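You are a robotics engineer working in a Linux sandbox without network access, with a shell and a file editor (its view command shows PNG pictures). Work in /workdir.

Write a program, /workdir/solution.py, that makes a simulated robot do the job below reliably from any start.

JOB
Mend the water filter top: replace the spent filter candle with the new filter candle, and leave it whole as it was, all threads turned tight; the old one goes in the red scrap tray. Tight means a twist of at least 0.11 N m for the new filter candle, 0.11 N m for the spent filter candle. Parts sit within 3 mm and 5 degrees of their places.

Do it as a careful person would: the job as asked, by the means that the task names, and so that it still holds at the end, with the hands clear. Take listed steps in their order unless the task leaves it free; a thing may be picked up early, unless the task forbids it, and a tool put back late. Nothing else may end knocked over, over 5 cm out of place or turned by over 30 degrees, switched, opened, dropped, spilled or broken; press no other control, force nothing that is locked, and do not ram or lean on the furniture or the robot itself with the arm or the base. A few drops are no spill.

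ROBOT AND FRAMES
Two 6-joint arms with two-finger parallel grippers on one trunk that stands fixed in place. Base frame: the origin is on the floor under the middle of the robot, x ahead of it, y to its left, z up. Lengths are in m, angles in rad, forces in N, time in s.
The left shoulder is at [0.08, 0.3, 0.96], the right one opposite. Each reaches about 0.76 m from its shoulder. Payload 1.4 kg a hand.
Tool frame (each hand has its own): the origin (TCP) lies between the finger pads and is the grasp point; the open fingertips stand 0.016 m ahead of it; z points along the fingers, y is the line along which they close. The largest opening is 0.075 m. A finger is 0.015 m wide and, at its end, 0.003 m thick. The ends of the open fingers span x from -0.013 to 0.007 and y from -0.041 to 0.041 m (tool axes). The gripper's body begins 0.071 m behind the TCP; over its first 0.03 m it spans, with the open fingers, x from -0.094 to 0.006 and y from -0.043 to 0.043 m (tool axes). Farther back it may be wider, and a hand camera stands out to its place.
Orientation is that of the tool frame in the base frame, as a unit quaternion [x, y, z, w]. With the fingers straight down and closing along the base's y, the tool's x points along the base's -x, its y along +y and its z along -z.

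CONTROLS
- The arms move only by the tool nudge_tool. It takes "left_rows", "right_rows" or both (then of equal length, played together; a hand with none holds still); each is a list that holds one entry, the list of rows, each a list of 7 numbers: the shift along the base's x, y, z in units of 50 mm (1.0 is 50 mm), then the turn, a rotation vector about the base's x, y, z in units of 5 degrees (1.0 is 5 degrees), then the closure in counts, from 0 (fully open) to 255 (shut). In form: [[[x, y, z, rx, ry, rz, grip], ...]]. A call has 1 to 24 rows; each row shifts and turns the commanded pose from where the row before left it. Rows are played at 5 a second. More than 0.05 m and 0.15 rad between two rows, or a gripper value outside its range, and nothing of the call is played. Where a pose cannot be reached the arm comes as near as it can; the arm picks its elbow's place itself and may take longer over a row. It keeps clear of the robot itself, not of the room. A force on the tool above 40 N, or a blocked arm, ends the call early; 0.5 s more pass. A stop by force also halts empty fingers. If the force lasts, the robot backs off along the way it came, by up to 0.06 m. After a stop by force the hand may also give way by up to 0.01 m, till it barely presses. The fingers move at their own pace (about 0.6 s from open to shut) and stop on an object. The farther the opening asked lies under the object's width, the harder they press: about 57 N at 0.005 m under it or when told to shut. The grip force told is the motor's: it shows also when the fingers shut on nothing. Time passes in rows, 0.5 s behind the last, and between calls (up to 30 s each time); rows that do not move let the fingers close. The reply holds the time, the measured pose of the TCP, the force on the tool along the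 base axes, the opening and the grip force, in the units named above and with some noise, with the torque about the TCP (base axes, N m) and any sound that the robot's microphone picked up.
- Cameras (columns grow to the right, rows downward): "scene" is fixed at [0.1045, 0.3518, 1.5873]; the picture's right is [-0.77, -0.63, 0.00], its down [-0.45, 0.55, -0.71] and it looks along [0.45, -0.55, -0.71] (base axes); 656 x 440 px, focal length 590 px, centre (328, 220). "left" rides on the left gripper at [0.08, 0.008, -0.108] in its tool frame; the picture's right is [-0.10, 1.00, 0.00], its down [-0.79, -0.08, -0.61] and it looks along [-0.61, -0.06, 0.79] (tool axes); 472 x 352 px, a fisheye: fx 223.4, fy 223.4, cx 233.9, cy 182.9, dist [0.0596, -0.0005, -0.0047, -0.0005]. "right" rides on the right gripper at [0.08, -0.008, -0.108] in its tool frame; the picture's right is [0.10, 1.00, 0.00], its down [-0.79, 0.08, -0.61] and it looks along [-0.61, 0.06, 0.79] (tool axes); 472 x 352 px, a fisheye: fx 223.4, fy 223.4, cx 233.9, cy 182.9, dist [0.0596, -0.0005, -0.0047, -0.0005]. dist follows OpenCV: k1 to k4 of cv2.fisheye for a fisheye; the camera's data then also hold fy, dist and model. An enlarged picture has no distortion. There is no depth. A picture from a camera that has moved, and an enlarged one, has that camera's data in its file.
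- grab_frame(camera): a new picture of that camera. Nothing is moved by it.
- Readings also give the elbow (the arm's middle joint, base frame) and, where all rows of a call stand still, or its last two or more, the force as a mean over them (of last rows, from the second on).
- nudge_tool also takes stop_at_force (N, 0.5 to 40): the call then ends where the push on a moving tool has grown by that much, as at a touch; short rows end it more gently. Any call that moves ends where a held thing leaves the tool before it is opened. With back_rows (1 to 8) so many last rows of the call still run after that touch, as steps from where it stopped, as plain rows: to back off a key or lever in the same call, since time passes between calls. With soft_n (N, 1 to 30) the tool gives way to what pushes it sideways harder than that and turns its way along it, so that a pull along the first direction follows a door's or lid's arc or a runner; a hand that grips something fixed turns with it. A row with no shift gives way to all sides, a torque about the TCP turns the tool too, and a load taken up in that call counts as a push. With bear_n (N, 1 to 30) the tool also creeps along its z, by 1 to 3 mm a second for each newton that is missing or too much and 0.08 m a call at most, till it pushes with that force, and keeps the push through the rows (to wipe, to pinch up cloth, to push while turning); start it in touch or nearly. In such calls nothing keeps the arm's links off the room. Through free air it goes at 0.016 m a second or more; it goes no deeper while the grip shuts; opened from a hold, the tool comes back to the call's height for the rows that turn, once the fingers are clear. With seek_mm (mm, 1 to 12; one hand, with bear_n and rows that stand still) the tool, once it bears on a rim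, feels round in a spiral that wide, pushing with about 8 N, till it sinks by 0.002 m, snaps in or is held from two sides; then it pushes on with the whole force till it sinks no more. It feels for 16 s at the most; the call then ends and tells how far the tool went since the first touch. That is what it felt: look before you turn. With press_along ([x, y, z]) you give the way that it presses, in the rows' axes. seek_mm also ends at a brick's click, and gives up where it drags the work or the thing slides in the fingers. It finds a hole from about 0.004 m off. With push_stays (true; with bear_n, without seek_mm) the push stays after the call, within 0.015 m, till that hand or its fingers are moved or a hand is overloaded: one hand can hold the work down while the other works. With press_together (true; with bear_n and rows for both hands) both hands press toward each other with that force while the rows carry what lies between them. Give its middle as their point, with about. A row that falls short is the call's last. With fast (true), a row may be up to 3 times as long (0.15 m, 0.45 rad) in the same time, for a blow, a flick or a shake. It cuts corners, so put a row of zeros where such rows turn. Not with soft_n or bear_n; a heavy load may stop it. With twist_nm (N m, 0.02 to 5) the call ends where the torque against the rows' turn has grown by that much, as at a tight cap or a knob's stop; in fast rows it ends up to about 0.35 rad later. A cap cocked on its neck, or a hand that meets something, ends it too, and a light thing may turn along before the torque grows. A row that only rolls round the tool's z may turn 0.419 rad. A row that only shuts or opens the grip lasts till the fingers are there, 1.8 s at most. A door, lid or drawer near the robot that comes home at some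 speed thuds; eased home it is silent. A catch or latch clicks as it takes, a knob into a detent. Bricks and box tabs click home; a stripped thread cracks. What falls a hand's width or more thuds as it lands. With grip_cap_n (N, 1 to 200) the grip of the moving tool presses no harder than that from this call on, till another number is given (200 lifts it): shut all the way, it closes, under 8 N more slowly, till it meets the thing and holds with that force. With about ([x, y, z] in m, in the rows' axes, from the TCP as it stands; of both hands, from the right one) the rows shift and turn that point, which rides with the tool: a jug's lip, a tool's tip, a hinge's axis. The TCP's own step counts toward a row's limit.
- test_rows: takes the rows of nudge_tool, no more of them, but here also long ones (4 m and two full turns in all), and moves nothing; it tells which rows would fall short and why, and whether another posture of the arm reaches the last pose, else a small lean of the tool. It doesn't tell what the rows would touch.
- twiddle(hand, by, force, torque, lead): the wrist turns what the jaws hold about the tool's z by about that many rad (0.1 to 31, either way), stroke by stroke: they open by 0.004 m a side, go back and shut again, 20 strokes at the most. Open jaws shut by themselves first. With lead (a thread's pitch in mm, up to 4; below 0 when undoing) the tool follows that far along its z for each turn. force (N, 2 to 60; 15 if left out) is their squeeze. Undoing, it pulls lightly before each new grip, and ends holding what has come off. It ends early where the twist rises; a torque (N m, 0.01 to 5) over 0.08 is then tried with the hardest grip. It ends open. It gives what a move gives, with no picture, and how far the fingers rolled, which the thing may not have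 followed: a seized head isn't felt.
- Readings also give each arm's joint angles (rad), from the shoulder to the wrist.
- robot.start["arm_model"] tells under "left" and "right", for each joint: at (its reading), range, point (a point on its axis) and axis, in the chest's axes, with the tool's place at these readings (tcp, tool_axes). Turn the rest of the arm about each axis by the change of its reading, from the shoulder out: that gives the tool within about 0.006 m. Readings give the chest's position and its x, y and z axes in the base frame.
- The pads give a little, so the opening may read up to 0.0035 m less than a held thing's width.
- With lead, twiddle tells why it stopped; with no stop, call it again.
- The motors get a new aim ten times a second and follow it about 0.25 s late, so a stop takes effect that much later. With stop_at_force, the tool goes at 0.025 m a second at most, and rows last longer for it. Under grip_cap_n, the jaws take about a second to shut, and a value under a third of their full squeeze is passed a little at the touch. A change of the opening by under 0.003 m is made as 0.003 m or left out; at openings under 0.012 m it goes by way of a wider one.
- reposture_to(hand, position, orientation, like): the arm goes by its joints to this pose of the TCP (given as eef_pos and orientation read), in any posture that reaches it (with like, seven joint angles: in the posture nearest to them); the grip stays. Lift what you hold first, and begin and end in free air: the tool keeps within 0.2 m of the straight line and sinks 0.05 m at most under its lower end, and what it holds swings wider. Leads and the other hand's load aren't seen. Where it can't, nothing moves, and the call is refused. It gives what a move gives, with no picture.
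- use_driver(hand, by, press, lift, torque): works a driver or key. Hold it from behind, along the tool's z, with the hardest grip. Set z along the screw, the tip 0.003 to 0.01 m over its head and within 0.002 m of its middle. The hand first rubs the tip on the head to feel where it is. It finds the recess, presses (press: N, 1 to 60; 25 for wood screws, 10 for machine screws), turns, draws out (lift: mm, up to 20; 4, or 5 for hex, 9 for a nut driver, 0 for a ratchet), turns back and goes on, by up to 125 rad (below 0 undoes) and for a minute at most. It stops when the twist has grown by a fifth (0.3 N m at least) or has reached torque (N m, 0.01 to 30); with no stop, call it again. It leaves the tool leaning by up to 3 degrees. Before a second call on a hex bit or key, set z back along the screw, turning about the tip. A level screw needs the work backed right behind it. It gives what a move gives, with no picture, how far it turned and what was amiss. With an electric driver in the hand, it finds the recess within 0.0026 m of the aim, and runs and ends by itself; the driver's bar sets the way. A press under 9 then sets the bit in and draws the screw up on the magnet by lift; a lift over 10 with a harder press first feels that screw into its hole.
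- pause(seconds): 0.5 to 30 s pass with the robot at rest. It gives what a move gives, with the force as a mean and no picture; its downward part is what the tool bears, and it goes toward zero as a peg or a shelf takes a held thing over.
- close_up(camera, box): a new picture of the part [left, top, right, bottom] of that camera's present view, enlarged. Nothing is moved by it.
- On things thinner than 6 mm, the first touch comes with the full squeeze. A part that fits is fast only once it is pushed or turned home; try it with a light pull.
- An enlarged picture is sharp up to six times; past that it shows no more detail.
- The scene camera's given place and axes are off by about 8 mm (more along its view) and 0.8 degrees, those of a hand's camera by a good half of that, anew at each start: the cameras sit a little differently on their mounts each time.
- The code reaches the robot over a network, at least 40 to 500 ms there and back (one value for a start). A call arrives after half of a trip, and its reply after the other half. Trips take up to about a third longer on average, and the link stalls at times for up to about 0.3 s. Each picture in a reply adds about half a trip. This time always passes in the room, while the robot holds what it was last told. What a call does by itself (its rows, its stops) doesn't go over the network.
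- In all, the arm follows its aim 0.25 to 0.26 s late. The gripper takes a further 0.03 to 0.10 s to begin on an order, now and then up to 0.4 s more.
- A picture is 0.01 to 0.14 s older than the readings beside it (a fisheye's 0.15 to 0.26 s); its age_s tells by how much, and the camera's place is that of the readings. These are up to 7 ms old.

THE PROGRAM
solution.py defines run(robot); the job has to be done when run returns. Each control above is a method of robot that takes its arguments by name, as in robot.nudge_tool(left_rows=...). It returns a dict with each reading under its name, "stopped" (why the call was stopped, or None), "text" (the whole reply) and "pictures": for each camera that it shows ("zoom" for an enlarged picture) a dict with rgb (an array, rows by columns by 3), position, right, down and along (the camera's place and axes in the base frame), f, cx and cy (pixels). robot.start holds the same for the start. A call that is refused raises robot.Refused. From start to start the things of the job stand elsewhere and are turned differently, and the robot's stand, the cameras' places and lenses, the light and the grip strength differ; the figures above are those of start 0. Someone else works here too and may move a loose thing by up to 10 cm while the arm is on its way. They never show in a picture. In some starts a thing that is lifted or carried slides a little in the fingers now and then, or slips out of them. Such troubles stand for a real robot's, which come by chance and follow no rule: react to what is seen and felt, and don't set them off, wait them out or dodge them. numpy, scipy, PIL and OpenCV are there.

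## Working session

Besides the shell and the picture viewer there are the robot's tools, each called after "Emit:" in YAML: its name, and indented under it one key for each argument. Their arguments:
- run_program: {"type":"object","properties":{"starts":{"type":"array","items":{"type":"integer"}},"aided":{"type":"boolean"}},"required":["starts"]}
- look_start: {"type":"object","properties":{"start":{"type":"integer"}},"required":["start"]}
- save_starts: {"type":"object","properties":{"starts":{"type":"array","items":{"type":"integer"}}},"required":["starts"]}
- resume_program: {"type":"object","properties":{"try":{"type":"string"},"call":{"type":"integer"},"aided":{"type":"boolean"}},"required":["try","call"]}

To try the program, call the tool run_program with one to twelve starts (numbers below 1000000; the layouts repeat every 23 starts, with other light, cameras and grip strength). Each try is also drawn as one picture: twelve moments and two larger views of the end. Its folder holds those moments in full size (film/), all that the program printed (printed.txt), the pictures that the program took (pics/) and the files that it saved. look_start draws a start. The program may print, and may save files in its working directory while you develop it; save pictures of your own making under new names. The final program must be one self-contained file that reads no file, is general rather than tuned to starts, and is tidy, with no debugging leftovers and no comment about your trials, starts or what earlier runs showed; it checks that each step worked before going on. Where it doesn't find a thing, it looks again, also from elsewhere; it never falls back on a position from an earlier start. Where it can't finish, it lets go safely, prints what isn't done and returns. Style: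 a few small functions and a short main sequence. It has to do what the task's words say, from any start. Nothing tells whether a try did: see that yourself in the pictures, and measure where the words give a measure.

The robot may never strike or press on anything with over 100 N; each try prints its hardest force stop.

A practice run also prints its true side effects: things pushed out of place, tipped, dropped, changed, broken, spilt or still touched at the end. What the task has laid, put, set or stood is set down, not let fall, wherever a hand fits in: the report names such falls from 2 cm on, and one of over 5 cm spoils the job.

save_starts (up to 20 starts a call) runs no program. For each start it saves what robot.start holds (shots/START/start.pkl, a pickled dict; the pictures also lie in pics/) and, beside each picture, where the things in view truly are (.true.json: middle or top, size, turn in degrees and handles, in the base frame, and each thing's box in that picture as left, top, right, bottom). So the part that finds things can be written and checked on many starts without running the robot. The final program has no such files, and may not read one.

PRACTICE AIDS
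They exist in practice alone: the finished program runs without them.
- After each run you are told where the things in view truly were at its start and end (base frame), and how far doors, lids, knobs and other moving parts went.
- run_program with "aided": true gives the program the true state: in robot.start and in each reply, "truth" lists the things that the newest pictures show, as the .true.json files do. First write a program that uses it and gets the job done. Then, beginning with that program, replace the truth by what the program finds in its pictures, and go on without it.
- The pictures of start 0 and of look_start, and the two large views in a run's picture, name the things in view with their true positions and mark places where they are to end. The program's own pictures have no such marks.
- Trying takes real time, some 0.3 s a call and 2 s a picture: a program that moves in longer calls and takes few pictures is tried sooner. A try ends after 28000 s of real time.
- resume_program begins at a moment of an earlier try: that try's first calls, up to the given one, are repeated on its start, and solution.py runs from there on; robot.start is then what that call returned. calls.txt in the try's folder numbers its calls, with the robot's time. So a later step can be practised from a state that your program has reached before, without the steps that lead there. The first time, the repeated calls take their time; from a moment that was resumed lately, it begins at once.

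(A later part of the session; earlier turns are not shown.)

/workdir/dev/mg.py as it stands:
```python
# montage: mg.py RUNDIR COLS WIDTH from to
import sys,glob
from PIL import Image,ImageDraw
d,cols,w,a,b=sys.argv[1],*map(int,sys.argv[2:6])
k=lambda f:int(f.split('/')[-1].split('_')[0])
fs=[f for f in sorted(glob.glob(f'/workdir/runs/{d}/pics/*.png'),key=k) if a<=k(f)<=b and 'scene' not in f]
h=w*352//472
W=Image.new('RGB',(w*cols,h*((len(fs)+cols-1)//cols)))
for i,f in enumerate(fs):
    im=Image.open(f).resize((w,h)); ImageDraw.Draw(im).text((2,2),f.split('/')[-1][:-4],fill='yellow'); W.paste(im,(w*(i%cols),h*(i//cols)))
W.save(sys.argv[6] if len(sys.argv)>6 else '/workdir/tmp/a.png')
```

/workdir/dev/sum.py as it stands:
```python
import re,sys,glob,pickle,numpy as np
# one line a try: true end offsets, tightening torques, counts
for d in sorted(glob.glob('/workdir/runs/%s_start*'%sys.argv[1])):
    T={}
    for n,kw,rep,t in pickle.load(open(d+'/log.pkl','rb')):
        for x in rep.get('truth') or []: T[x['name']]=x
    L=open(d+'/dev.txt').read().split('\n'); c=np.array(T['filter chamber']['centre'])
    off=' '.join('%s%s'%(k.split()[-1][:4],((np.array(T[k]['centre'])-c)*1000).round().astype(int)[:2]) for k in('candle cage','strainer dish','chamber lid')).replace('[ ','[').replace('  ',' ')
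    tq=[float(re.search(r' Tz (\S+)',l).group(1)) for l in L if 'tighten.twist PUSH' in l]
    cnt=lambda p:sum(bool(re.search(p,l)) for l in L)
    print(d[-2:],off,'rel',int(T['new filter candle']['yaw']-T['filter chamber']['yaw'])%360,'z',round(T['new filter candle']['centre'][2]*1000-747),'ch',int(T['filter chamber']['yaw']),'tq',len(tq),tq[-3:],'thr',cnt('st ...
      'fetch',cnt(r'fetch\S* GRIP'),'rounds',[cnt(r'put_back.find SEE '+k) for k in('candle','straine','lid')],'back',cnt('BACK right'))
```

```bash
cd /workdir && grep -n "start_thread\|BACK\|!!" runs/031_start319/dev.txt | cut -c1-220 | head -30; python3 dev/sum.py 031; python3 dev/dr.py 031; python3 dev/dr2.py; n=$(grep -m1 '!!' runs/031_start319/dev.txt | cut -d' ' -f1); ls runs/031_start319/pics | grep png | sed 's/.png//;s/_right/r/;s/_left/l/' | tr '\n' ' '; python3 dev/mg.py 031_start319 4 350 $((n+5)) $((n+75))
```

```text
82:221 351 start_thread.hand_over.fetch.find SEE new can 0.86 [-76.1 156.4  31.6] tilt az-116 el-3 T[-75. 159.  27.] y168 t95 
83:225 356 start_thread.hand_over.fetch.find.find SEE new can 0.93 [-75.7 155.6  29.9] tilt az-116 el-3 T[-75. 159.  27.] y168 t95 
84:229 363 start_thread.hand_over.fetch.pick_lying.pick SEE new can 0.70 [-77.  157.6  27.5] tilt az-116 el-4 T[-75. 159.  27.] y168 t95 
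85:232 368 start_thread.hand_over.fetch.pick_lying.pick GRIP at [-75.4 161.7  33.6] miss [-0.2 -1.   0.5] e [-0.  -0.1  0.2 -0.2 -0.3 -0.4] F [-1.4 -1.3  0.8] Tz 0.0 g51.6 off [ 0.6  0.  -1. ]
86:234 373 start_thread.hand_over !! stopped in row 6 (left hand): the held thing left the tool; the commanded pose is now the measured one []
87:234 373  BACK right stopped in row 6 (left hand): the held thing left the tool; the commanded pose is now the measured one
88:236 376  BACK left stopped in row 6 (left hand): the held thing left the tool; the commanded pose is now the measured one
89:249 395 start_thread.find_loose.clearest.reconcile SEE new can 0.48 [-62.1 139.2  25.8] tilt az-120 el-6 T[-62. 123.  34.] y-132 t175 
90:249 395 start_thread.find_loose.clearest.reconcile SEE new can 0.32 [-64.4 135.1  30.9] tilt az-126 el-2 T[-62. 123.  34.] y-132 t175 
91:249 395 start_thread.find_loose.clearest.reconcile SEE new can 0.41 [-62.5 135.   30.2] tilt az-129 el-2 T[-62. 123.  34.] y-132 t175 
92:249 395 start_thread.find_loose.clearest.reconcile SEE new can 0.48 [-61.3 134.9  28. ] tilt az-129 el-3 T[-62. 123.  34.] y-132 t175 
93:249 395 start_thread.find_loose.clearest.reconcile SEE new can 0.40 [-63.1 132.9  31.3] tilt az-138 el1 T[-62. 123.  34.] y-132 t175 
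94:249 395 start_thread.find_loose.clearest.reconcile SEE new can 0.42 [-60.7 132.7  29.8] tilt az-141 el-0 T[-62. 123.  34.] y-132 t175 
95:249 395 start_thread.find_loose.clearest.reconcile SEE new can 0.36 [-60.6 132.5  28.7] tilt az-140 el-1 T[-62. 123.  34.] y-132 t175 
96:249 395 start_thread.find_loose.clearest.reconcile SEE new can 0.33 [-62.3 132.6  30.8] tilt az-141 el0 T[-62. 123.  34.] y-132 t175 
97:249 395 start_thread.find_loose.clearest.reconcile SEE new can 0.43 [-60.5 132.6  29.7] tilt az-141 el-0 T[-62. 123.  34.] y-132 t175 
98:249 395 start_thread.find_loose.clearest.reconcile SEE new can 0.54 [-126.   240.1   36.8] tilt [-7.4 17.4] T[-62. 123.  34.] y-132 t175 
99:249 395 start_thread.find_loose.clearest.reconcile SEE new can 0.38 [-128.7  245.8   35.1] tilt az108 el63 T[-62. 123.  34.] y-132 t175 
100:249 395 start_thread.find_loose.clearest.reconcile SEE new can 0.43 [-126.2  243.3   35.5] tilt az105 el63 T[-62. 123.  34.] y-132 t175 
101:249 395 start_thread.find_loose.clearest.reconcile SEE new can 0.53 [-126.7  236.6   38.9] tilt [-5.6 20.4] T[-62. 123.  34.] y-132 t175 
102:249 395 start_thread.find_loose.clearest.reconcile SEE new can 0.38 [-129.1  240.3   37.1] tilt [-7.9 22.5] T[-62. 123.  34.] y-132 t175 
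103:249 395 start_thread.find_loose.clearest.reconcile SEE new can 0.42 [-126.4  241.3   37.3] tilt az104 el62 T[-62. 123.  34.] y-132 t175 
104:249 395 start_thread.find_loose.clearest.reconcile SEE new can 0.39 [-126.3  238.5   37.5] tilt az104 el64 T[-62. 123.  34.] y-132 t175 
105:249 395 start_thread.find_loose.clearest.reconcile SEE new can 0.14 [-127.8  242.2   36.9] tilt az104 el61 T[-62. 123.  34.] y-132 t175 
106:249 395 start_thread.find_loose.clearest.reconcile SEE new can 0.43 [-126.4  241.1   37.4] tilt az104 el62 T[-62. 123.  34.] y-132 t175 
107:249 395 start_thread.find_loose.clearest.reconcile SEE new can 0.30 [-61.3 135.8  27.9] tilt az-177 el-3 T[-62. 123.  34.] y-132 t175 
108:249 395 start_thread.find_loose.clearest.reconcile SEE new can 0.29 [-64.  135.3  31.5] tilt az-174 el1 T[-62. 123.  34.] y-132 t175 
109:249 395 start_thread.find_loose.clearest.reconcile SEE new can 0.25 [-62.  135.1  30.6] tilt az-176 el1 T[-62. 123.  34.] y-132 t175 
110:249 395 start_thread.find_loose.clearest.reconcile SEE new can 0.34 [-62.1 134.5  29.6] tilt az-175 el1 T[-62. 123.  34.] y-132 t175 
111:249 395 start_thread.find_loose.clearest.reconcile SEE new can 0.32 [-63.3 134.7  31. ] tilt az-172 el3 T[-62. 123.  34.] y-132 t175 
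76 cage[1 0] dish[-1 0] lid[1 -1] rel 183 z 48 ch -89 tq 72 [0.21, 0.4, 0.43] thr 1 off 1 fetch 1 rounds [1, 3, 3] back 0
79 cage[0 0] dish[0 0] lid[2 -1] rel 192 z 48 ch -90 tq 67 [0.14, 0.31, 0.38] thr 1 off 1 fetch 1 rounds [1, 2, 4] back 0
80 cage[1 0] dish[2 -1] lid[1 -2] rel 197 z 48 ch -91 tq 68 [0.24, 0.45, 0.44] thr 1 off 1 fetch 1 rounds [1, 3, 1] back 0
82 cage[1 0] dish[0 1] lid[2 0] rel 177 z 48 ch -90 tq 69 [0.22, 0.47, 0.42] thr 1 off 1 fetch 1 rounds [1, 1, 3] back 0
85 cage[0 -1] dish[-1 0] lid[1 -1] rel 206 z 48 ch -92 tq 67 [0.21, 0.32, 0.35] thr 1 off 1 fetch 2 rounds [1, 1, 3] back 0
88 cage[0 0] dish[-1 1] lid[-1 -1] rel 157 z 48 ch -95 tq 83 [0.2, 0.34, 0.35] thr 2 off 1 fetch 1 rounds [1, 1, 1] back 0
96 cage[0 0] dish[-2 0] lid[0 0] rel 205 z 48 ch -90 tq 68 [0.17, 0.35, 0.38] thr 1 off 1 fetch 1 rounds [1, 2, 2] back 1
02 cage[-2 0] dish[-2 0] lid[-1 -1] rel 193 z 48 ch -90 tq 68 [0.2, 0.49, 0.39] thr 1 off 1 fetch 1 rounds [1, 2, 1] back 0
03 cage[1 0] dish[-2 0] lid[-1 -2] rel 196 z 48 ch -90 tq 68 [0.2, 0.43, 0.45] thr 1 off 1 fetch 1 rounds [1, 3, 4] back 0
05 cage[1 -1] dish[1 0] lid[1 0] rel 182 z 48 ch -94 tq 69 [0.17, 0.35, 0.38] thr 1 off 1 fetch 1 rounds [1, 1, 1] back 0
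11 cage[0 -1] dish[-1 0] lid[-2 -2] rel 182 z 48 ch -93 tq 74 [0.19, 0.33, 0.38] thr 1 off 1 fetch 1 rounds [1, 1, 4] back 0
19 cage[-137  -5] dish[-109 -153] lid[-140 -352] rel 314 z 34 ch -86 tq 0 [] thr 0 off 1 fetch 1 rounds [0, 0, 0] back 5
12
lid                    mean [-0.0, 0.27] sd [0.45, 0.32] max 0.8
lid raw                mean [0.05, 0.26] sd [0.26, 0.34] max 0.8
strainer dish          mean [-0.19, 0.11] sd [0.65, 0.47] max 1.6
strainer dish raw      mean [-0.17, 0.11] sd [0.44, 0.47] max 1.2
candle cage            mean [0.02, -0.06] sd [0.43, 0.3] max 0.8
candle cage raw        mean [-0.12, -0.06] sd [0.5, 0.31] max 1.2
rim candle cage        mean [-0.04, -0.17] sd [0.52, 0.48] max 1.4
rim raw candle cage    mean [-0.01, -0.16] sd [0.73, 0.48] max 1.4
candle                 mean [0.13, 0.0] sd [0.69, 0.45] max 1.2
candle raw             mean [-0.44, -0.01] sd [1.11, 0.45] max 2.3
rim candle             mean [-0.23, -0.1] sd [0.57, 0.51] max 1.6
rim raw candle         mean [-0.28, -0.1] sd [0.59, 0.5] max 1.6
cageoff                mean [0.27, -0.36] sd [0.86, 0.48] max 2.0
000l 000r 000_scene 004r 007r 011r 016r 021r 026r 031r 036r 041r 046r 051r 060r 069r 074r 079r 090r 098r 103r 109r 115r 123r 127r 133r 203r 209r 212r 220r 225r 229l 231l 235l 240l 244l 248l 253l 257l 261l 266l 279r 283r 287r 292r 296r 300r 305r 309r 313r 318r 322r 326r 332r 336r 340r 345r 349r 353r 358r 362r 366r 371r 375r 379r 385r 389r 393r 398r 402r 406r 411r 415r 419r 424r 428r 432r 438r 442r 446r 450r 455r 459r 463r 467r 471r 476r 480r 484r 
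```

View /workdir/tmp/a.png

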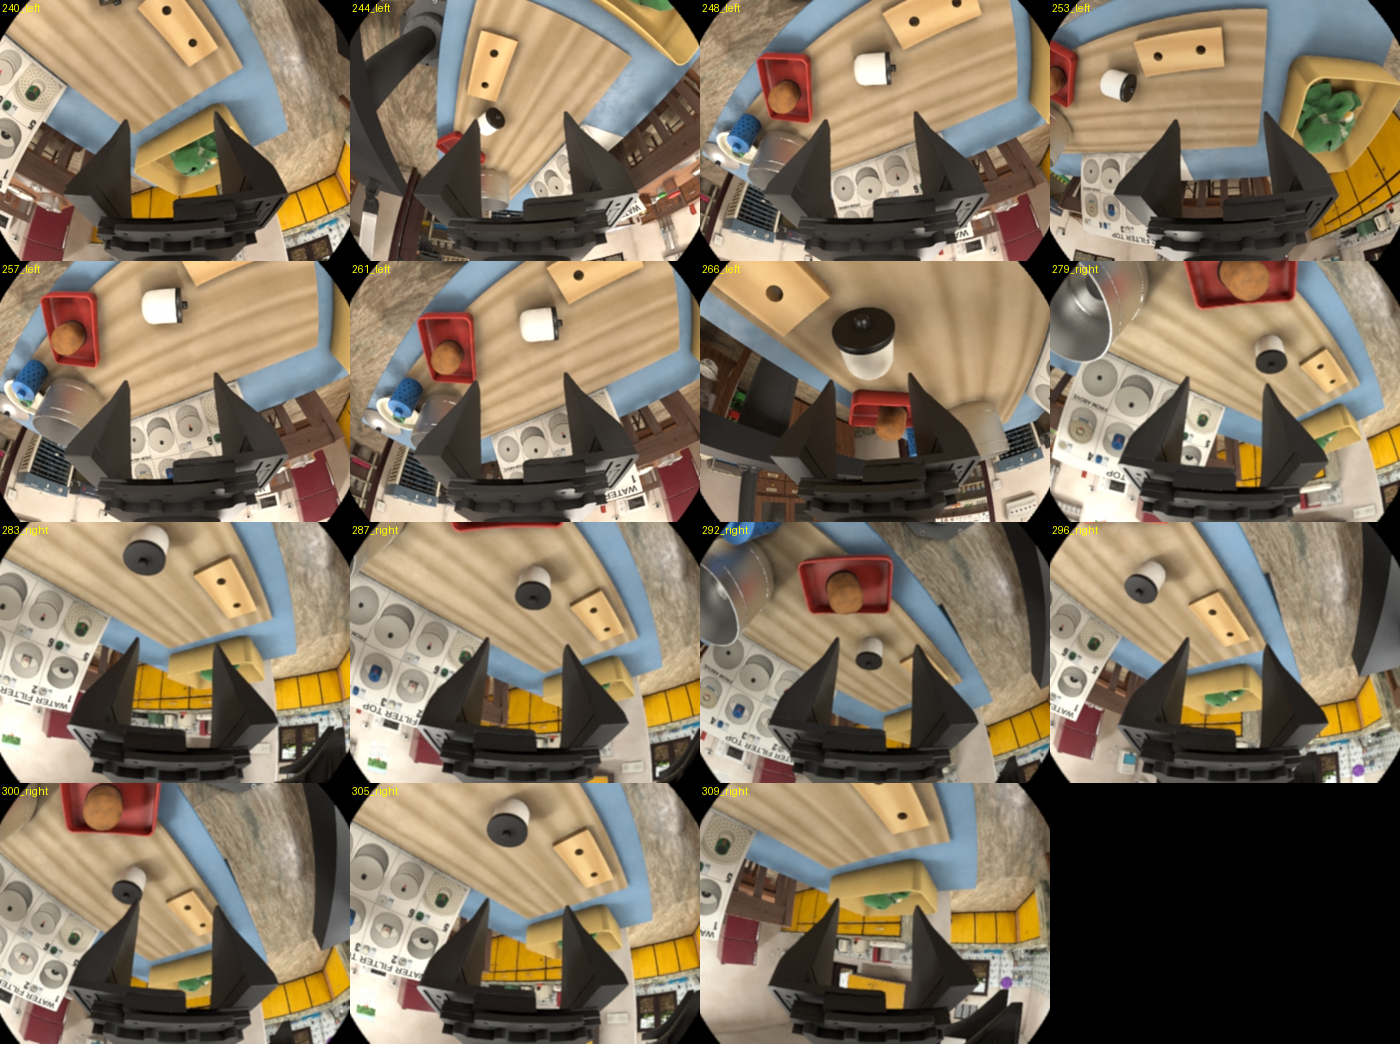

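```bash
cd /workdir; wc -l src/*; cat src/a_geom.py src/b_arm.py
```

```text
   78 src/a_geom.py
  201 src/b_arm.py
  177 src/c_vision.py
  227 src/d_parts.py
  586 src/e_job.py
 1269 total
"""Replace the spent candle of a water filter top and put the top together again.

Each arm first calibrates itself against the work board with its hand camera. Things are found by
fitting their outlines to that camera's pictures. The right arm takes the top apart and rebuilds it;
the left one picks up the new candle and hands it over.
"""
from contextlib import suppress

import cv2
import numpy as np
from scipy.linalg import block_diag
from scipy.ndimage import map_coordinates
from scipy.optimize import least_squares, lsq_linear
from scipy.spatial.transform import Rotation

DEG = np.pi / 180
UP = np.array([0.0, 0.0, 1.0])


class Trouble(Exception):
    """A step did not work."""


# ---------------------------------------------------------------- poses (4 x 4)

def pose(at=(0, 0, 0), turn=(0, 0, 0)):
    T = np.eye(4)
    T[:3, :3] = cv2.Rodrigues(np.array(turn, float))[0]
    T[:3, 3] = at
    return T


def turn_of(T):
    return Rotation.from_matrix(T[:3, :3]).as_rotvec()


def inv(T):
    return np.linalg.inv(T)


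def apply(T, points):
    return np.asarray(points) @ T[:3, :3].T + T[:3, 3]


def norm(v):
    return np.linalg.norm(v, axis=-1)


def unit(v):
    return v / (norm(v)[..., None] + 1e-12)


def step(A, B):
    """Shift and turn, in the outer axes, that lead from pose A to pose B."""
    return np.r_[B[:3, 3] - A[:3, 3], turn_of(B @ inv(A))]


def stepped(T, by):
    """T shifted and turned about its own origin, in the outer axes."""
    out = pose(turn=np.r_[by, 0, 0, 0][3:6]) @ T
    out[:3, 3] = T[:3, 3] + by[:3]
    return out


def raised(T, height):
    return stepped(T, height * UP)


def footprint(T):
    """The level pose on the board below T."""
    return pose(T[:3, 3] * [1, 1, 0], turn_of(T) * UP)


def pointing(at, heading, lean=0.0):
    """Fingers down with the camera behind them, then leant forward along the heading."""
    return pose(at, heading * UP) @ pose(turn=(0, np.pi - lean, 0))


# ---------------------------------------------------------------- arms

JOINTS = [0, 1, 3, 4, 5, 6]
FRICTION = np.array([0.27, 0.85, 0.8, 0.5, 0.55, 0.4]) * DEG  # how far each joint trails its aim
JOINT_DOUBT = np.array([4, 0.7, 0.7, 4, 3, 4]) * DEG  # how far each joint may lie from its reading
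STIFFNESS = np.array([80, 80, 80, 10, 10, 10])  # N m a radian
MARGIN = 0.025  # aims keep this far from the joints' limits, and targets twice as far
OPEN = 0.075
IN_FRONT = np.array([0.5, 0, 0.747])  # where the search for the work board begins
WAITING = np.array([0.3, 0.3, 1.02])  # where the left hand waits, and the right one opposite


def parts_of(way, pace):
    """Fractions that cut a way into rows of at most `pace` times the longest row."""
    count = int(max(norm(way[:3]) / 0.05, norm(way[3:]) / 0.15) / pace) + 1
    return np.arange(1, count + 1) / count


class Arm:
    """One arm, moved in the frame of the work board (origin in the middle of its top)."""

    def __init__(self, robot, side, readings):
        self.robot, self.side, self.readings = robot, side, readings
        self.mirror = np.array([1, 1 if side == "left" else -1, 1])
        model = robot.start["arm_model"][side]
        chest = np.array(robot.start["chest position"])
        self.rest = np.array(model["at"])[JOINTS]
        self.low, self.high = np.array(model["range"])[JOINTS].T + [[2 * MARGIN], [-2 * MARGIN]]
        self.low[2] = 0.42  # the elbow is straight at about 0.15
        self.pivots = np.array(model["point"])[JOINTS] + chest
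        self.axes = unit(np.array(model["axis"])[JOINTS])
        tool = Rotation.from_matrix(np.transpose(model["tool_axes"])).as_rotvec()
        self.tool = pose(model["tcp"] + chest, tool)
        self.errors = np.r_[np.zeros(6), -IN_FRONT]  # six joint offsets, then the shift from base to board
        self.known = self.errors  # the same without rough guesses, and its covariance
        self.doubt = np.diag(np.r_[JOINT_DOUBT, 0.2, 0.2, 0.01] ** 2)
        self.mount = self.told_mount(robot.start["pictures"][side])
        self.mount[:3, 3] = self.mirror * (0.08, 0.008, -0.108)
        self.command = self.read_pose()
        self.target, self.way = self.joints(), np.zeros(6)  # where each joint should be, and which way it last ran
        self.sag, self.friction = np.zeros(6), FRICTION
        self.grip = 0.0
        self.load, self.hold = None, None  # the part in the hand, and the tool's pose in that part's frame

    def read(self, name):
        return np.array(self.readings[f"{self.side}_{name}"])

    def read_pose(self):
        return pose(self.read("eef_pos"), Rotation.from_quat(self.read("orientation")).as_rotvec())

    def told_mount(self, picture):
        axes = np.transpose([picture["right"], picture["down"], picture["along"]])
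        return inv(self.read_pose()) @ pose(picture["position"], Rotation.from_matrix(axes).as_rotvec())

    def joints(self):
        return self.read("joint angles")[JOINTS]

    def gap(self):
        return float(self.read("finger_gap"))

    def chain(self, q):
        """Tool pose and Jacobian at the joint angles q."""
        T, axes, pivots = np.eye(4), [], []
        for axis, pivot, angle in zip(self.axes, self.pivots, q - self.rest):
            axes.append(T[:3, :3] @ axis)
            pivots.append(apply(T, pivot))
            joint = pose(turn=axis * angle)
            joint[:3, 3] = pivot - apply(joint, pivot)
            T = T @ joint
        T = T @ self.tool
        return T, np.c_[np.cross(axes, T[:3, 3] - pivots), axes].T

    def placed(self, q, errors=None):
        """Where the tool truly is at the joint readings q."""
        errors = self.errors if errors is None else errors
        return pose(errors[6:]) @ self.chain(q + errors[:6])[0]

    def where(self, errors=None):
        q = self.joints()
        return self.placed(q, errors) @ inv(self.chain(q)[0]) @ self.read_pose()

    def solve(self, goal, q):
        """Joint readings that bring the tool nearest to the goal, and the room left to their limits."""
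        goal = pose(-self.errors[6:]) @ goal
        weights = np.repeat([10.0, 1.0], 3)
        for _ in range(30):
            T, jacobian = self.chain(q + self.errors[:6])
            miss = weights * step(T, goal)
            if norm(miss) < 2e-4:
                return q, min((q - self.low).min(), (self.high - q).min())
            damped = np.vstack([weights[:, None] * jacobian, 0.03 * np.eye(6)])
            change = lsq_linear(damped, np.r_[miss, np.zeros(6)], (self.low - q, self.high - q), "bvls").x
            q = q + change * min(1, 0.4 / (abs(change).max() + 1e-9))
        return q, -norm(miss)

    def room(self, *goals):
        """The least room to the joint limits over these poses; below zero if one is out of reach."""
        return min(self.solve(goal, self.rest)[1] for goal in goals)

    def swing(self, goal):
        """Poses on the way to a goal by the joints, for large turns."""
        return [self.placed(q) for q in np.linspace(self.target, self.solve(goal, self.rest)[0], 6)[1:]]

    def home(self, outward=0.0):
        return pointing(self.mirror * (WAITING + [0, outward, 0]) + self.errors[6:], 0)

    def carried(self):
        """The pose of the part in the hand."""
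        return self.where() @ inv(self.hold)

    def shoulder(self):
        return self.pivots[0][:2] + self.errors[6:8]

    def heading(self, point):
        """Direction from the shoulder to a point."""
        x, y = point[:2] - self.shoulder()
        return np.arctan2(y, x)

    def aims(self, goals, pace, press):
        """Commanded poses, one a row, along straight lines through the goals, pressing down with that force."""
        here, turned_at, aims = self.placed(self.target), self.joints(), [self.command]
        for goal in goals:
            way = step(here, goal)
            for part in parts_of(way, 0.8 * pace):
                last, ran = self.target, self.way
                self.target = self.solve(stepped(here, way * part), last)[0]
                runs = abs(self.target - turned_at) > 0.0012
                self.way = np.where(runs, np.sign(self.target - turned_at), ran)
                turned_at = np.where(runs, self.target, turned_at)
                lead = self.sag + self.way * self.friction - press * self.chain(self.target)[1][2] / STIFFNESS
                turns_back = any(self.way != ran)  # then the lag is taken up before the tool sets off
                for q in (last, self.target) if turns_back else (self.target,):
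                    row = step(aims[-1], self.chain(np.clip(q + lead, self.low - MARGIN, self.high + MARGIN))[0])
                    aims += [stepped(aims[-1], row * share) for share in parts_of(row, 0.98)]
            here = goal
        return aims[1:] + aims[-1:]

    def rows(self, aims):
        rows = []
        for before, aim in zip([self.command] + aims, aims):
            way = step(before, aim)
            rows.append([*map(float, way / np.repeat([0.05, 5 * DEG], 3)), self.grip])
        return rows

    def call(self, control, **arguments):
        try:
            reply = getattr(self.robot, control)(**arguments)
        except self.robot.Refused as refusal:
            raise Trouble(f"a call was refused ({refusal})")
        self.readings.update(reply)
        return reply

    def play(self, aims, **options):
        for first in range(0, len(aims), 24):
            batch = aims[first:first + 24]
            reply = self.call("nudge_tool", **{f"{self.side}_rows": [self.rows(batch)]}, **options)
            if reply["stopped"] or "out of reach" in reply["text"]:
                self.command, self.target = self.read_pose(), self.joints()
                if not reply["stopped"]:  # a stop resets the robot's own aim, falling short doesn't
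                    self.call("reposture_to", hand=self.side, position=self.read("eef_pos").tolist(),
                              orientation=self.read("orientation").tolist(), like=self.read("joint angles").tolist())
                raise Trouble(reply["stopped"] or "a pose is out of reach")
            self.command = batch[-1]

    def push(self, *goals, pace=1.2, press=0):
        """Go through the goals; the soft joints give way to whatever the hand meets."""
        self.play(self.aims(goals, pace, press))

    def move(self, *goals, pace=1.2, within=1.0, tries=7):
        """Go through free air, learn what the joints trail by and correct till the readings are that close."""
        for _ in range(tries):
            self.push(*goals, pace=pace)
            if norm(step(self.where(), self.placed(self.target))[:3]) > 0.04:
                self.relax()
                raise Trouble(f"the {self.side} hand is held back")
            short = self.target - self.joints()
            self.sag = np.clip(self.sag + 0.5 * short, -3 * DEG, 3 * DEG)
            self.friction = np.clip(self.friction + 0.2 * short * self.way, FRICTION / 2, FRICTION * 2.5)
            goals = goals[-1:]
            miss = norm(step(self.where(), goals[0]) * [1, 1, 0.4, 0.03, 0.03, 0.03])
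            if miss < within:
                return
        if miss > 0.03:
            raise Trouble(f"the {self.side} hand does not get there")

    def relax(self):
        """Stop pressing on anything: aim at where the joints are."""
        self.target, self.way = self.joints(), np.zeros(6)
        self.push(self.placed(self.target))

    def jaws(self, opening):
        self.grip = float(np.clip(255 * (1 - opening / OPEN), 0, 255))
        self.play([self.command], grip_cap_n=30)

    def look(self, hide=True):
        self.call("pause", seconds=0.5)  # a picture is older than the readings beside it
        picture = self.robot.grab_frame(camera=self.side)["pictures"][self.side]
        view = View(picture, self.where() @ self.mount)
        return hide_hand(view, self) if hide else view
```

```bash
cd /workdir; cat src/c_vision.py src/d_parts.py
```

```text
# ---------------------------------------------------------------- pictures

class View:
    """A hand camera's picture with the camera's pose."""

    def __init__(self, picture, camera):
        self.camera = camera
        self.rgb = np.asarray(picture["rgb"])
        self.focus, self.centre = picture["f"], np.array([picture["cx"], picture["cy"]])
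        self.lens = np.poly1d([c for k in picture["dist"][::-1] for c in (k, 0)] + [1, 0])
        self.smooth = cv2.GaussianBlur(self.rgb.astype(np.float32), (0, 0), 0.6)
        self.usable = np.ones(self.rgb.shape[:2], np.uint8)
        v, u = np.indices(self.usable.shape)
        self.usable[np.hypot(u - self.centre[0], v - self.centre[1]) > 1.1 * self.focus] = 0
        self.usable[[0, 1, -2, -1]] = self.usable[:, [0, 1, -2, -1]] = 0

    def pixels(self, points):
        """Project points given in the camera's frame."""
        off_axis = norm(points[..., :2])[..., None] + 1e-12
        angle = np.minimum(np.arctan2(off_axis, points[..., 2:]), 1.6)
        return self.centre + self.focus * self.lens(angle) * points[..., :2] / off_axis

    def sample(self, pixels):
        flat = pixels.reshape(-1, pixels.shape[-2], 2).astype(np.float32)
        colours = cv2.remap(self.smooth, flat, None, cv2.INTER_LINEAR, None, cv2.BORDER_REPLICATE)
        return colours.reshape(*pixels.shape[:-1], 3)

    def whiteness(self, points):
        """How white the picture is at points of the board's frame."""
        pixels = self.pixels(apply(inv(self.camera), points))
        colours = self.sample(pixels)
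        return colours.min(-1) ** 2 / (colours.max(-1) + 1) * self.sees(pixels)

    def sees(self, pixels):
        return map_coordinates(self.usable, [pixels[..., 1], pixels[..., 0]], order=0) > 0

    def cover(self, corners):
        """Leave out the pixels within a polygon."""
        corners = [corners.round().astype(np.int32)]
        cv2.fillPoly(self.usable, corners, 0)
        cv2.polylines(self.usable, corners, True, 0, 6)

    def across(self, points, along):
        """Pixels of edge points (camera's frame) and the picture's directions across the edge."""
        pixels = self.pixels(points)
        along = unit(self.pixels(points + 1e-4 * along) - pixels)
        return pixels, along[..., ::-1] * [1, -1]

    def edges(self, pixels, across, contrast, reach):
        """The strongest step of the expected kind within `reach` pixels of each point."""
        offsets = np.arange(-reach - 1.5, reach + 1.6, 0.5)
        colours = self.sample(pixels[:, None] + offsets[:, None] * across[:, None])
        strength = strength_of(colours[:, 4:], colours[:, :-4], contrast[:, None])
        offsets, index = offsets[2:-2], np.arange(len(pixels))
        best = np.argmax((strength * (1 - 0.4 * (offsets / reach) ** 2))[:, 1:-1], 1) + 1
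        left, peak, right = (strength[index, best + k] for k in (-1, 0, 1))
        shift = offsets[best] + np.clip(0.25 * (left - right) / np.minimum(left - 2 * peak + right, -1e-6), -0.7, 0.7)
        found = pixels + shift[:, None] * across
        return found, (peak > 0.025) & (abs(shift) <= reach) & self.sees(found)


def tint(rgb):
    """Brightness, blue against yellow and green against red; light and shade change only the first."""
    logs = np.log(rgb + 12)
    return logs @ np.array([[0.15, -0.5, -1], [0.15, -0.5, 1], [0.15, 1, 0]], np.float32)


def strength_of(left, right, contrast):
    """The size of a step of colour, weighted by how well it agrees with the expected contrast."""
    agreement = (unit(tint(left) - tint(right)) * contrast).sum(-1) + 0.3 * ~contrast.any(-1)
    return norm(left - right) / np.sqrt(60 * (left + right + 60).sum(-1)) * np.clip(0.35 + agreement, 0, 1)


def polyline(corners, contrast, count):
    """Edge samples, each a row of place, direction and the contrast of its left to its right."""
    parts = (np.arange(count)[:, None] + 0.5) / count
    return np.vstack([np.c_[a + parts * (b - a), np.tile(np.r_[unit(b - a), contrast], (count, 1))]
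                      for a, b in zip(corners, corners[1:])])


def fit(view, outline, place, doubt, reaches, start=0.0):
    """Pull an outline onto the picture's edges.

    place(x) is the thing's pose in the camera's frame, where x has the mean zero and the
    covariance `doubt`; outline(eye) gives its edge samples as seen from a point of its frame.
    Each round looks for edges within its reach (pixels), the first one at x = start.
    Returns x, its covariance and the share of the outline that lies on edges.
    """
    x, prior, share = start + np.zeros(len(doubt)), np.linalg.cholesky(inv(doubt)).T, 0.0
    for reach in reaches:
        T = place(x)
        samples = outline(inv(T)[:3, 3])
        pixels, across = view.across(apply(T, samples[:, :3]), samples[:, 3:6] @ T[:3, :3].T)
        found, good = view.edges(pixels, across, samples[:, 6:], reach)
        if good.sum() < 8:
            return x, doubt, 0.0
        slack = max(0.5, reach / 5)

        def misses(x):
            return ((view.pixels(apply(place(x), samples[good, :3])) - found[good]) * across[good]).sum(1)

        def cost(x):
            miss = misses(x) / slack
            return np.r_[np.sign(miss) * np.sqrt(np.log1p(miss ** 2)), prior @ x]

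        result = least_squares(cost, x, x_scale=np.sqrt(np.diag(doubt)), max_nfev=12)
        x = result.x
        share = (abs(misses(x)) < 1).sum() / max(view.sees(pixels).sum(), 30)
    return x, inv(result.jac.T @ result.jac), share


# ---------------------------------------------------------------- calibration

FINGER_Z = np.array([16.3, 12.3, 6.3, 0.3, -9.7, -19.7, -29.7]) / 1000
FINGER_BACK_X = np.array([-4.7, -8.3, -13.8, -18.6, -24.8, -31.6, -37.9]) / 1000
FINGER_THICK = np.array([2.6, 3.4, 4.4, 5.5, 7.2, 11.2, 15.4]) / 1000
FINGER_FRONT_X = 0.0063


def finger_corners(gap):
    """Both fingers' outlines in the tool's frame, as the hand's camera sees them."""
    inner = np.c_[FINGER_BACK_X, np.full(7, gap / 2), FINGER_Z]
    outer = np.c_[np.full(7, FINGER_FRONT_X), gap / 2 + FINGER_THICK, FINGER_Z]
    finger = np.vstack([inner[::-1], [FINGER_FRONT_X, gap / 2, FINGER_Z[0]], outer])
    return finger, finger[::-1] * [1, -1, 1]


def hide_hand(view, arm):
    """Leave out the pixels that the hand itself covers."""
    for finger, side in zip(finger_corners(arm.gap()), (1, -1)):
        root = [[FINGER_FRONT_X, side * (arm.gap() / 2 + 0.036), -0.071], [-0.065, side * arm.gap() / 2, -0.071]]
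        view.cover(view.pixels(apply(inv(arm.mount), np.vstack([finger, root[::side]]))))
    body = np.linspace([-0.06, -0.08, -0.06], [-0.06, 0.08, -0.06], 9)
    view.cover(np.vstack([view.pixels(apply(inv(arm.mount), body)), [[420, 270], [420, 360], [50, 360], [50, 270]]]))
    return view


def calibrate_mount(arm, view):
    """Find the camera's place on the hand from where it shows the fingers."""
    samples = np.vstack([polyline(finger, (1, 0, 0), 3) for finger in finger_corners(arm.gap())])
    x, _, share = fit(view, lambda eye: samples, lambda x: inv(pose(x) @ arm.mount),
                      np.eye(3) * 0.005 ** 2, (16, 10, 6, 3, 2))
    if share > 0.7:
        arm.mount = pose(x) @ arm.mount


def find_board(arm, view):
    """Rough calibration: try many places of the board against the blue top around it."""
    rng = np.random.default_rng(0)
    samples = BOARD.outline(UP)[::2]
    outward = np.cross(samples[:, 3:6], UP)
    mean = np.zeros(6)
    spread = np.r_[np.minimum(np.sqrt(np.diag(arm.doubt)[6:]), [0.1, 0.15, 0.004]), 0.05, 0.05, 0.06]
    for width in (0.04, 0.03, 0.025, 0.02, 0.015, 0.012):
        tries = mean + spread * rng.standard_normal((2500, 6))
        turns = Rotation.from_rotvec(tries[:, 3:]).as_matrix() @ view.camera[:3, :3]
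        rim = samples[:, :3] - tries[:, None, :3] - view.camera[:3, 3]
        inside, outside = (view.pixels((rim + side * width * outward) @ turns) for side in (-1, 1))
        change = np.clip(tint(view.sample(outside)) - tint(view.sample(inside)), -0.5, 0.5)[..., 1]
        best = tries[np.argsort(-(change * view.sees(inside) * view.sees(outside)).sum(1))[:40]]
        mean, spread = best.mean(0), best.std(0) * 1.2
    goal = stepped(view.camera, mean) @ inv(arm.mount)
    wrist = np.linalg.solve(arm.chain(arm.joints())[1][3:, 3:], mean[3:])
    arm.errors = arm.errors + np.r_[0, 0, 0, wrist, 0, 0, 0]
    arm.errors[6:] += step(arm.where(), goal)[:3]


def calibrate_joints(arm, view):
    """Improve the joint offsets and the board's place from the board's edges."""
    play = np.diag(np.repeat([0.002, 0.35 * DEG], 3) ** 2)
    x, doubt, share = fit(view, BOARD.outline,
                          lambda x: inv(stepped(arm.where(arm.known + x[:9]), x[9:]) @ arm.mount),
                          block_diag(arm.doubt, play), (20, 12, 7, 4, 2, 2), np.r_[arm.errors - arm.known, np.zeros(6)])
    if share > 0.5:
        arm.errors = arm.known = arm.known + x[:9]
        arm.doubt = doubt[:9, :9]
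    return share > 0.5


# ---------------------------------------------------------------- the things

BLACK, CREAM, PLAIN = (-1, 0, 0), (0.9, 0, 0.4), (0, 0, 0)  # contrasts, as tint() gives them; plain takes any
GREEN, BLUE, RED, WOOD = (-0.3, 0, 0.9), (0, 1, 0), (-0.3, 0, -0.95), (0, -1, 0)
PAD = pose((0.002, 0, -0.008))  # the tool's pose from the middle of the pads


def cross2(u, v):
    return u[..., 0] * v[..., 1] - u[..., 1] * v[..., 0]


def grip_at(height, lean):
    """The tool's pose in a part's frame, with the pads at that height (mm) and the fingers leant (degrees)."""
    return pointing(height / 1000 * UP, 0, lean * DEG) @ PAD


class Box:
    """A rectangular thing with its origin below the middle of its top, which lies at `height`."""

    def __init__(self, name, size, height, colour):
        self.name, self.size, self.height, self.colour = name, np.array(size), height, colour
        self.radius, self.least = norm(self.size[:2]) / 2, 0.6

    def outline(self, eye):
        corners = np.array([[1, 1, 0], [-1, 1, 0], [-1, -1, 0], [1, -1, 0], [1, 1, 0]]) * self.size / 2
        sides = []
        for a, b in zip(corners, corners[1:]):
            level = (self.height - self.size[2] * ((eye - (a + b) / 2) @ (a + b) > 0)) * UP
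            sides.append(polyline([a + level, b + level], self.colour, 40))
        return np.vstack(sides)


class Part:
    """A round part. Its profile runs from the middle of its foot, the origin, to the middle of its
    top: radius and height in mm, and the colour of the face that begins there. `seat` is its height
    in the chamber, `entry` the height over that at which it is lined up, `width` its width at the
    grip, `least` the share of its outline that has to show."""

    def __init__(self, name, profile, grip=None, width=0, seat=0, entry=0, least=0.7):
        self.name, self.grip, self.least = name, grip, least
        self.width, self.seat, self.entry = np.array([width, seat, entry]) / 1000
        self.corners = np.array([corner[:2] for corner in profile]) / 1000
        self.colours = np.array([corner[2] for corner in profile[:-1]], float)
        self.radius, self.height = self.corners.max(0)

    def plumbed(self, at):
        """The standing part's pose set upright about its upper end, which a picture places best."""
        upper = 0.8 * self.height * UP
        return pose(apply(at, upper) - upper, turn_of(at) * UP)

    def hides(self, points, eye):
        """Which of the points lie behind the part."""
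        ray = points[:, None] + np.geomspace(0.002, 0.2, 14)[:, None] * unit(eye - points)[:, None]
        ray = np.dstack([norm(ray[..., :2]), ray[..., 2]])[:, :, None]
        a, b, c, d = ray[:, :-1], ray[:, 1:], self.corners[:-1], self.corners[1:]
        return ((cross2(b - a, c - a) * cross2(b - a, d - a) < 0)
                & (cross2(d - c, a - c) * cross2(d - c, b - c) < 0)).any((1, 2))

    def outline(self, eye):
        """Samples of the edges that show from the eye: rims, creases and flanks."""
        away, toward = norm(eye[:2]) + 1e-9, np.arctan2(eye[1], eye[0])
        slopes = unit(np.diff(self.corners, axis=0))
        level = cross2([0, eye[2]] - self.corners[:-1], slopes)
        samples = []
        for k, (corner, slope, colour) in enumerate(zip(self.corners, slopes, self.colours)):
            if slope[1] * away > abs(level[k]):
                spread = np.arccos(-level[k] / (slope[1] * away))
                ends = self.corners[k:k + 2]
                for side in (1, -1):
                    flank = [circle(*end, toward + side * spread) for end in ends[::side]]
                    samples.append(polyline(flank, colour, int(norm(ends[1] - ends[0]) / 0.003) + 1))
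            if k:
                angles = np.linspace(-np.pi, np.pi, int(20 + 700 * corner[0]), endpoint=False)
                before, after = (slopes[j, 1] * away * np.cos(angles) + level[j] > 0 for j in (k - 1, k))
                contrast = np.outer(after, colour) - np.outer(before, self.colours[k - 1])
                rim = (before != after) & (cross2(slopes[k - 1], slope) > 0)
                crease = before & after & (contrast.any(1) | (slopes[k - 1] @ slope < 0.3))
                along = circle(1, 0, toward + angles + np.pi / 2)
                samples.append(np.c_[circle(*corner, toward + angles), along, unit(contrast)][rim | crease])
        samples = np.vstack(samples)
        return samples[~self.hides(samples[:, :3], eye)]


def circle(radius, height, angle):
    return np.stack(np.broadcast_arrays(radius * np.cos(angle), radius * np.sin(angle), height), -1)


def candle_of(name, width):
    return Part(name, [(0, 0, BLACK), (5.8, 0, BLACK), (5.8, 9.3, BLACK), (28.5, 9.3, BLACK), (28.5, 16.7, BLACK),
                       (26.4, 16.7, PLAIN), (26.4, 56.5, PLAIN), (23.2, 64, PLAIN), (12, 67.9, PLAIN), (0, 69.1)],
                grip_at(53, 20), width, seat=13.5, entry=15, least=0.55)


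BOARD = Box("work board", (0.34, 0.88, 0.012), 0, WOOD)
TRAY = Box("scrap tray", (0.15, 0.1, 0.025), 0.03, RED)
CHAMBER = Part("chamber",
               [(0, 0, PLAIN), (84.6, 0, PLAIN), (84.6, 121.7, PLAIN), (83.6, 121.7, PLAIN), (83.6, 11, PLAIN),
                (29, 11, BLACK), (29, 22.6, BLACK), (9.4, 22.6, (-1.5, 0, 0)), (0, 15)], least=0.45)
LID = Part("lid",
           [(0, 0, PLAIN), (92, 0, PLAIN), (92, 8.6, PLAIN), (45, 28, PLAIN), (10.8, 31, BLACK),
            (12.6, 36.6, BLACK), (12.6, 47.2, BLACK), (10, 49.8, BLACK), (0, 49.8)],
           grip_at(43.5, 30), width=25.3, seat=117, entry=14)
DISH = Part("strainer dish",
            [(0, 0, CREAM), (75, 0, CREAM), (80, 17.5, CREAM), (88.9, 17.5, CREAM), (88.9, 18.6, CREAM),
             (77.7, 18.6, CREAM), (74.2, 1, CREAM), (25, 1, CREAM), (25, 18.5, CREAM), (23.3, 18.6, GREEN),
             (23.3, 30, GREEN), (20.8, 34.8, GREEN), (16.5, 34.8, (-0.3, 0, 0)), (0, 34.8)],
            grip_at(17, 30), width=52.8, seat=105, entry=10, least=0.62)
CAGE = Part("candle cage",
            [(0, 0, BLUE), (33.6, 0, BLUE), (33.6, 78.1, BLUE), (10.7, 78.1, BLUE), (10.7, 94, BLUE), (0, 94)],
            grip_at(90, 30), width=20.8, seat=10, entry=28)
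SPENT, FRESH = candle_of("spent candle", 52), candle_of("new candle", 50.7)


# ---------------------------------------------------------------- finding them

SAFE = 0.2  # a hand at this height clears everything on the board
RUN_UP = np.array([1.5, 0, 0, 0, 1.5, 1.5]) * DEG  # takes up the play of the unloaded joints the same way at each look


def refine(view, thing, guess, doubt=None, reaches=(12, 8, 5, 3, 2)):
    """A thing's pose near a guess that is good to `doubt` (mm, degrees), and the share of its outline seen."""
    if doubt is None:
        plumb = abs(guess[2, :3])
        doubt = np.r_[5 - 2 * plumb, (1 + 9 * (plumb > 0.9)) * [1, 1, 0.01 if isinstance(thing, Part) else 1]]
    seen = inv(view.camera) @ guess
    x, _, share = fit(view, thing.outline, lambda x: seen @ pose(x[:3], x[3:]),
                      np.diag((doubt * np.repeat([0.001, DEG], 3)) ** 2), reaches)
    return guess @ pose(x[:3], x[3:]), share


def clearest(fits):
    return max(fits, key=lambda found: found[1])


def square(half, pitch):
    """Level shifts on a grid."""
    line = np.arange(-half, half + 1) * pitch
    return np.array([(x, y, 0) for x in line for y in line])


def edge_scores(view, thing, guess, shifts):
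    """How well a thing's outline meets the picture's edges at each shift from the guess."""
    seen = inv(view.camera) @ guess
    samples = thing.outline(inv(seen)[:3, 3])
    samples = samples[::len(samples) // 60 + 1]
    points = apply(seen, samples[:, :3]) + (shifts @ view.camera[:3, :3])[:, None]
    pixels, across = view.across(points, samples[:, 3:6] @ seen[:3, :3].T)
    strength = strength_of(view.sample(pixels + 2.5 * across), view.sample(pixels - 2.5 * across), samples[:, 6:])
    return (np.minimum(strength, 0.3) * view.sees(pixels)).mean(1)


def ranked(views, thing, guesses):
    """Each guess slid to its best place within a small level square, the best first."""
    shifts, slid = square(4, 0.005), []
    for guess in guesses:
        scores = sum(edge_scores(view, thing, guess, shifts) for view in views)
        slid.append((scores.max(), stepped(guess, shifts[scores.argmax()])))
    return [guess for _, guess in sorted(slid, key=lambda entry: -entry[0])]


def search(view, thing, guesses):
    found = [refine(view, thing, guess, reaches=(8, 5, 3, 2)) for guess in ranked([view], thing, guesses)[:5]]
    return clearest(found + [refine(view, thing, guesses[0], reaches=(5, 3, 2))])


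def reconcile(views, thing, at):
    """The pose near a guess that suits several pictures, and the mean share of the outline seen in them."""
    for view in views * 2:
        at, _ = refine(view, thing, at, (2, 2, 2, 3, 3, 0.1), (5, 3, 2))
    return at, np.mean([refine(view, thing, at, (1, 1, 1, 1, 1, 0.1), (2,))[1] for view in views])


def hide_load(view, arm):
    """Leave out the pixels that the part in the hand covers."""
    if arm.load:
        points = np.vstack([circle(*corner, np.arange(36) * 10 * DEG) for corner in arm.load.corners])
        pixels = view.pixels(apply(inv(arm.hold @ arm.mount), points))
        view.cover(cv2.convexHull(pixels.astype(np.float32)))
    return view


def viewpoint(arm, point, turn=0.0):
    """A tool pose that shows a point well, past what the hand holds, and doesn't stretch the arm."""
    facing, level, options = arm.heading(point) + turn, clear_height(arm), []
    for lean in np.arange(10, 60, 2) * DEG:
        if arm.load:
            foot = (-0.35 * lean, -0.1, level - arm.hold[2, 3] - point[2])
            goal = pose(point, facing * UP) @ pose(foot) @ arm.hold
        else:
            goal = pointing(point, facing, lean) @ pose((-0.01, 0, -max(0.13, (level - point[2]) / np.cos(lean))))
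        options.append((min(arm.room(goal), 0.2) - 0.4 * lean, goal))
    return max(options, key=lambda option: option[0])[1]


def look_from(arm, goal):
    travel(arm, arm.placed(arm.solve(goal, arm.rest)[0] - RUN_UP))
    arm.move(goal)
    return hide_load(arm.look(), arm)


def whitest_spot(arm):
    """Look over the board left of the chamber, where nothing is as white as the new candle."""
    spots = np.mgrid[-0.2:0.14:0.005, -0.08:0.52:0.005, 0:1].T[0]
    views = [look_from(arm, viewpoint(arm, np.array([-0.08, y, 0]))) for y in (0.15, 0.36)]
    white = np.max([view.whiteness(spots + FRESH.radius * UP) for view in views], 0)
    return spots.reshape(-1, 3)[cv2.blur(white, (11, 11)).argmax()]


def other_candle(view, thing, at):
    """The two candles have the same outline, but only the new one is white."""
    white = view.whiteness(apply(at, circle(0.012, 0.045, np.arange(6)))).max() > 80
    return thing is (SPENT if white else FRESH)


def find(arm, thing, guesses, confirm=True):
    """Look for a thing at its likely poses, then farther round them and from other places."""
    for aside in (0, 0, 0), (0, -0.12, 0), (0, 0.12, 0), (-0.12, 0, 0):
        aim = apply(guesses[0], thing.height * UP) + aside
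        view = look_from(arm, viewpoint(arm, aim))
        for shifts in square(0, 0), square(3, 0.045):
            at, share = search(view, thing, [stepped(guess, shift) for guess in guesses for shift in shifts])
            if share > thing.least and not other_candle(view, thing, at):
                far = norm(apply(at, thing.height * UP) - aim) > 0.05
                return find(arm, thing, [at], False) if far and confirm else at
    raise Trouble(f"the {thing.name} is not to be found")
```

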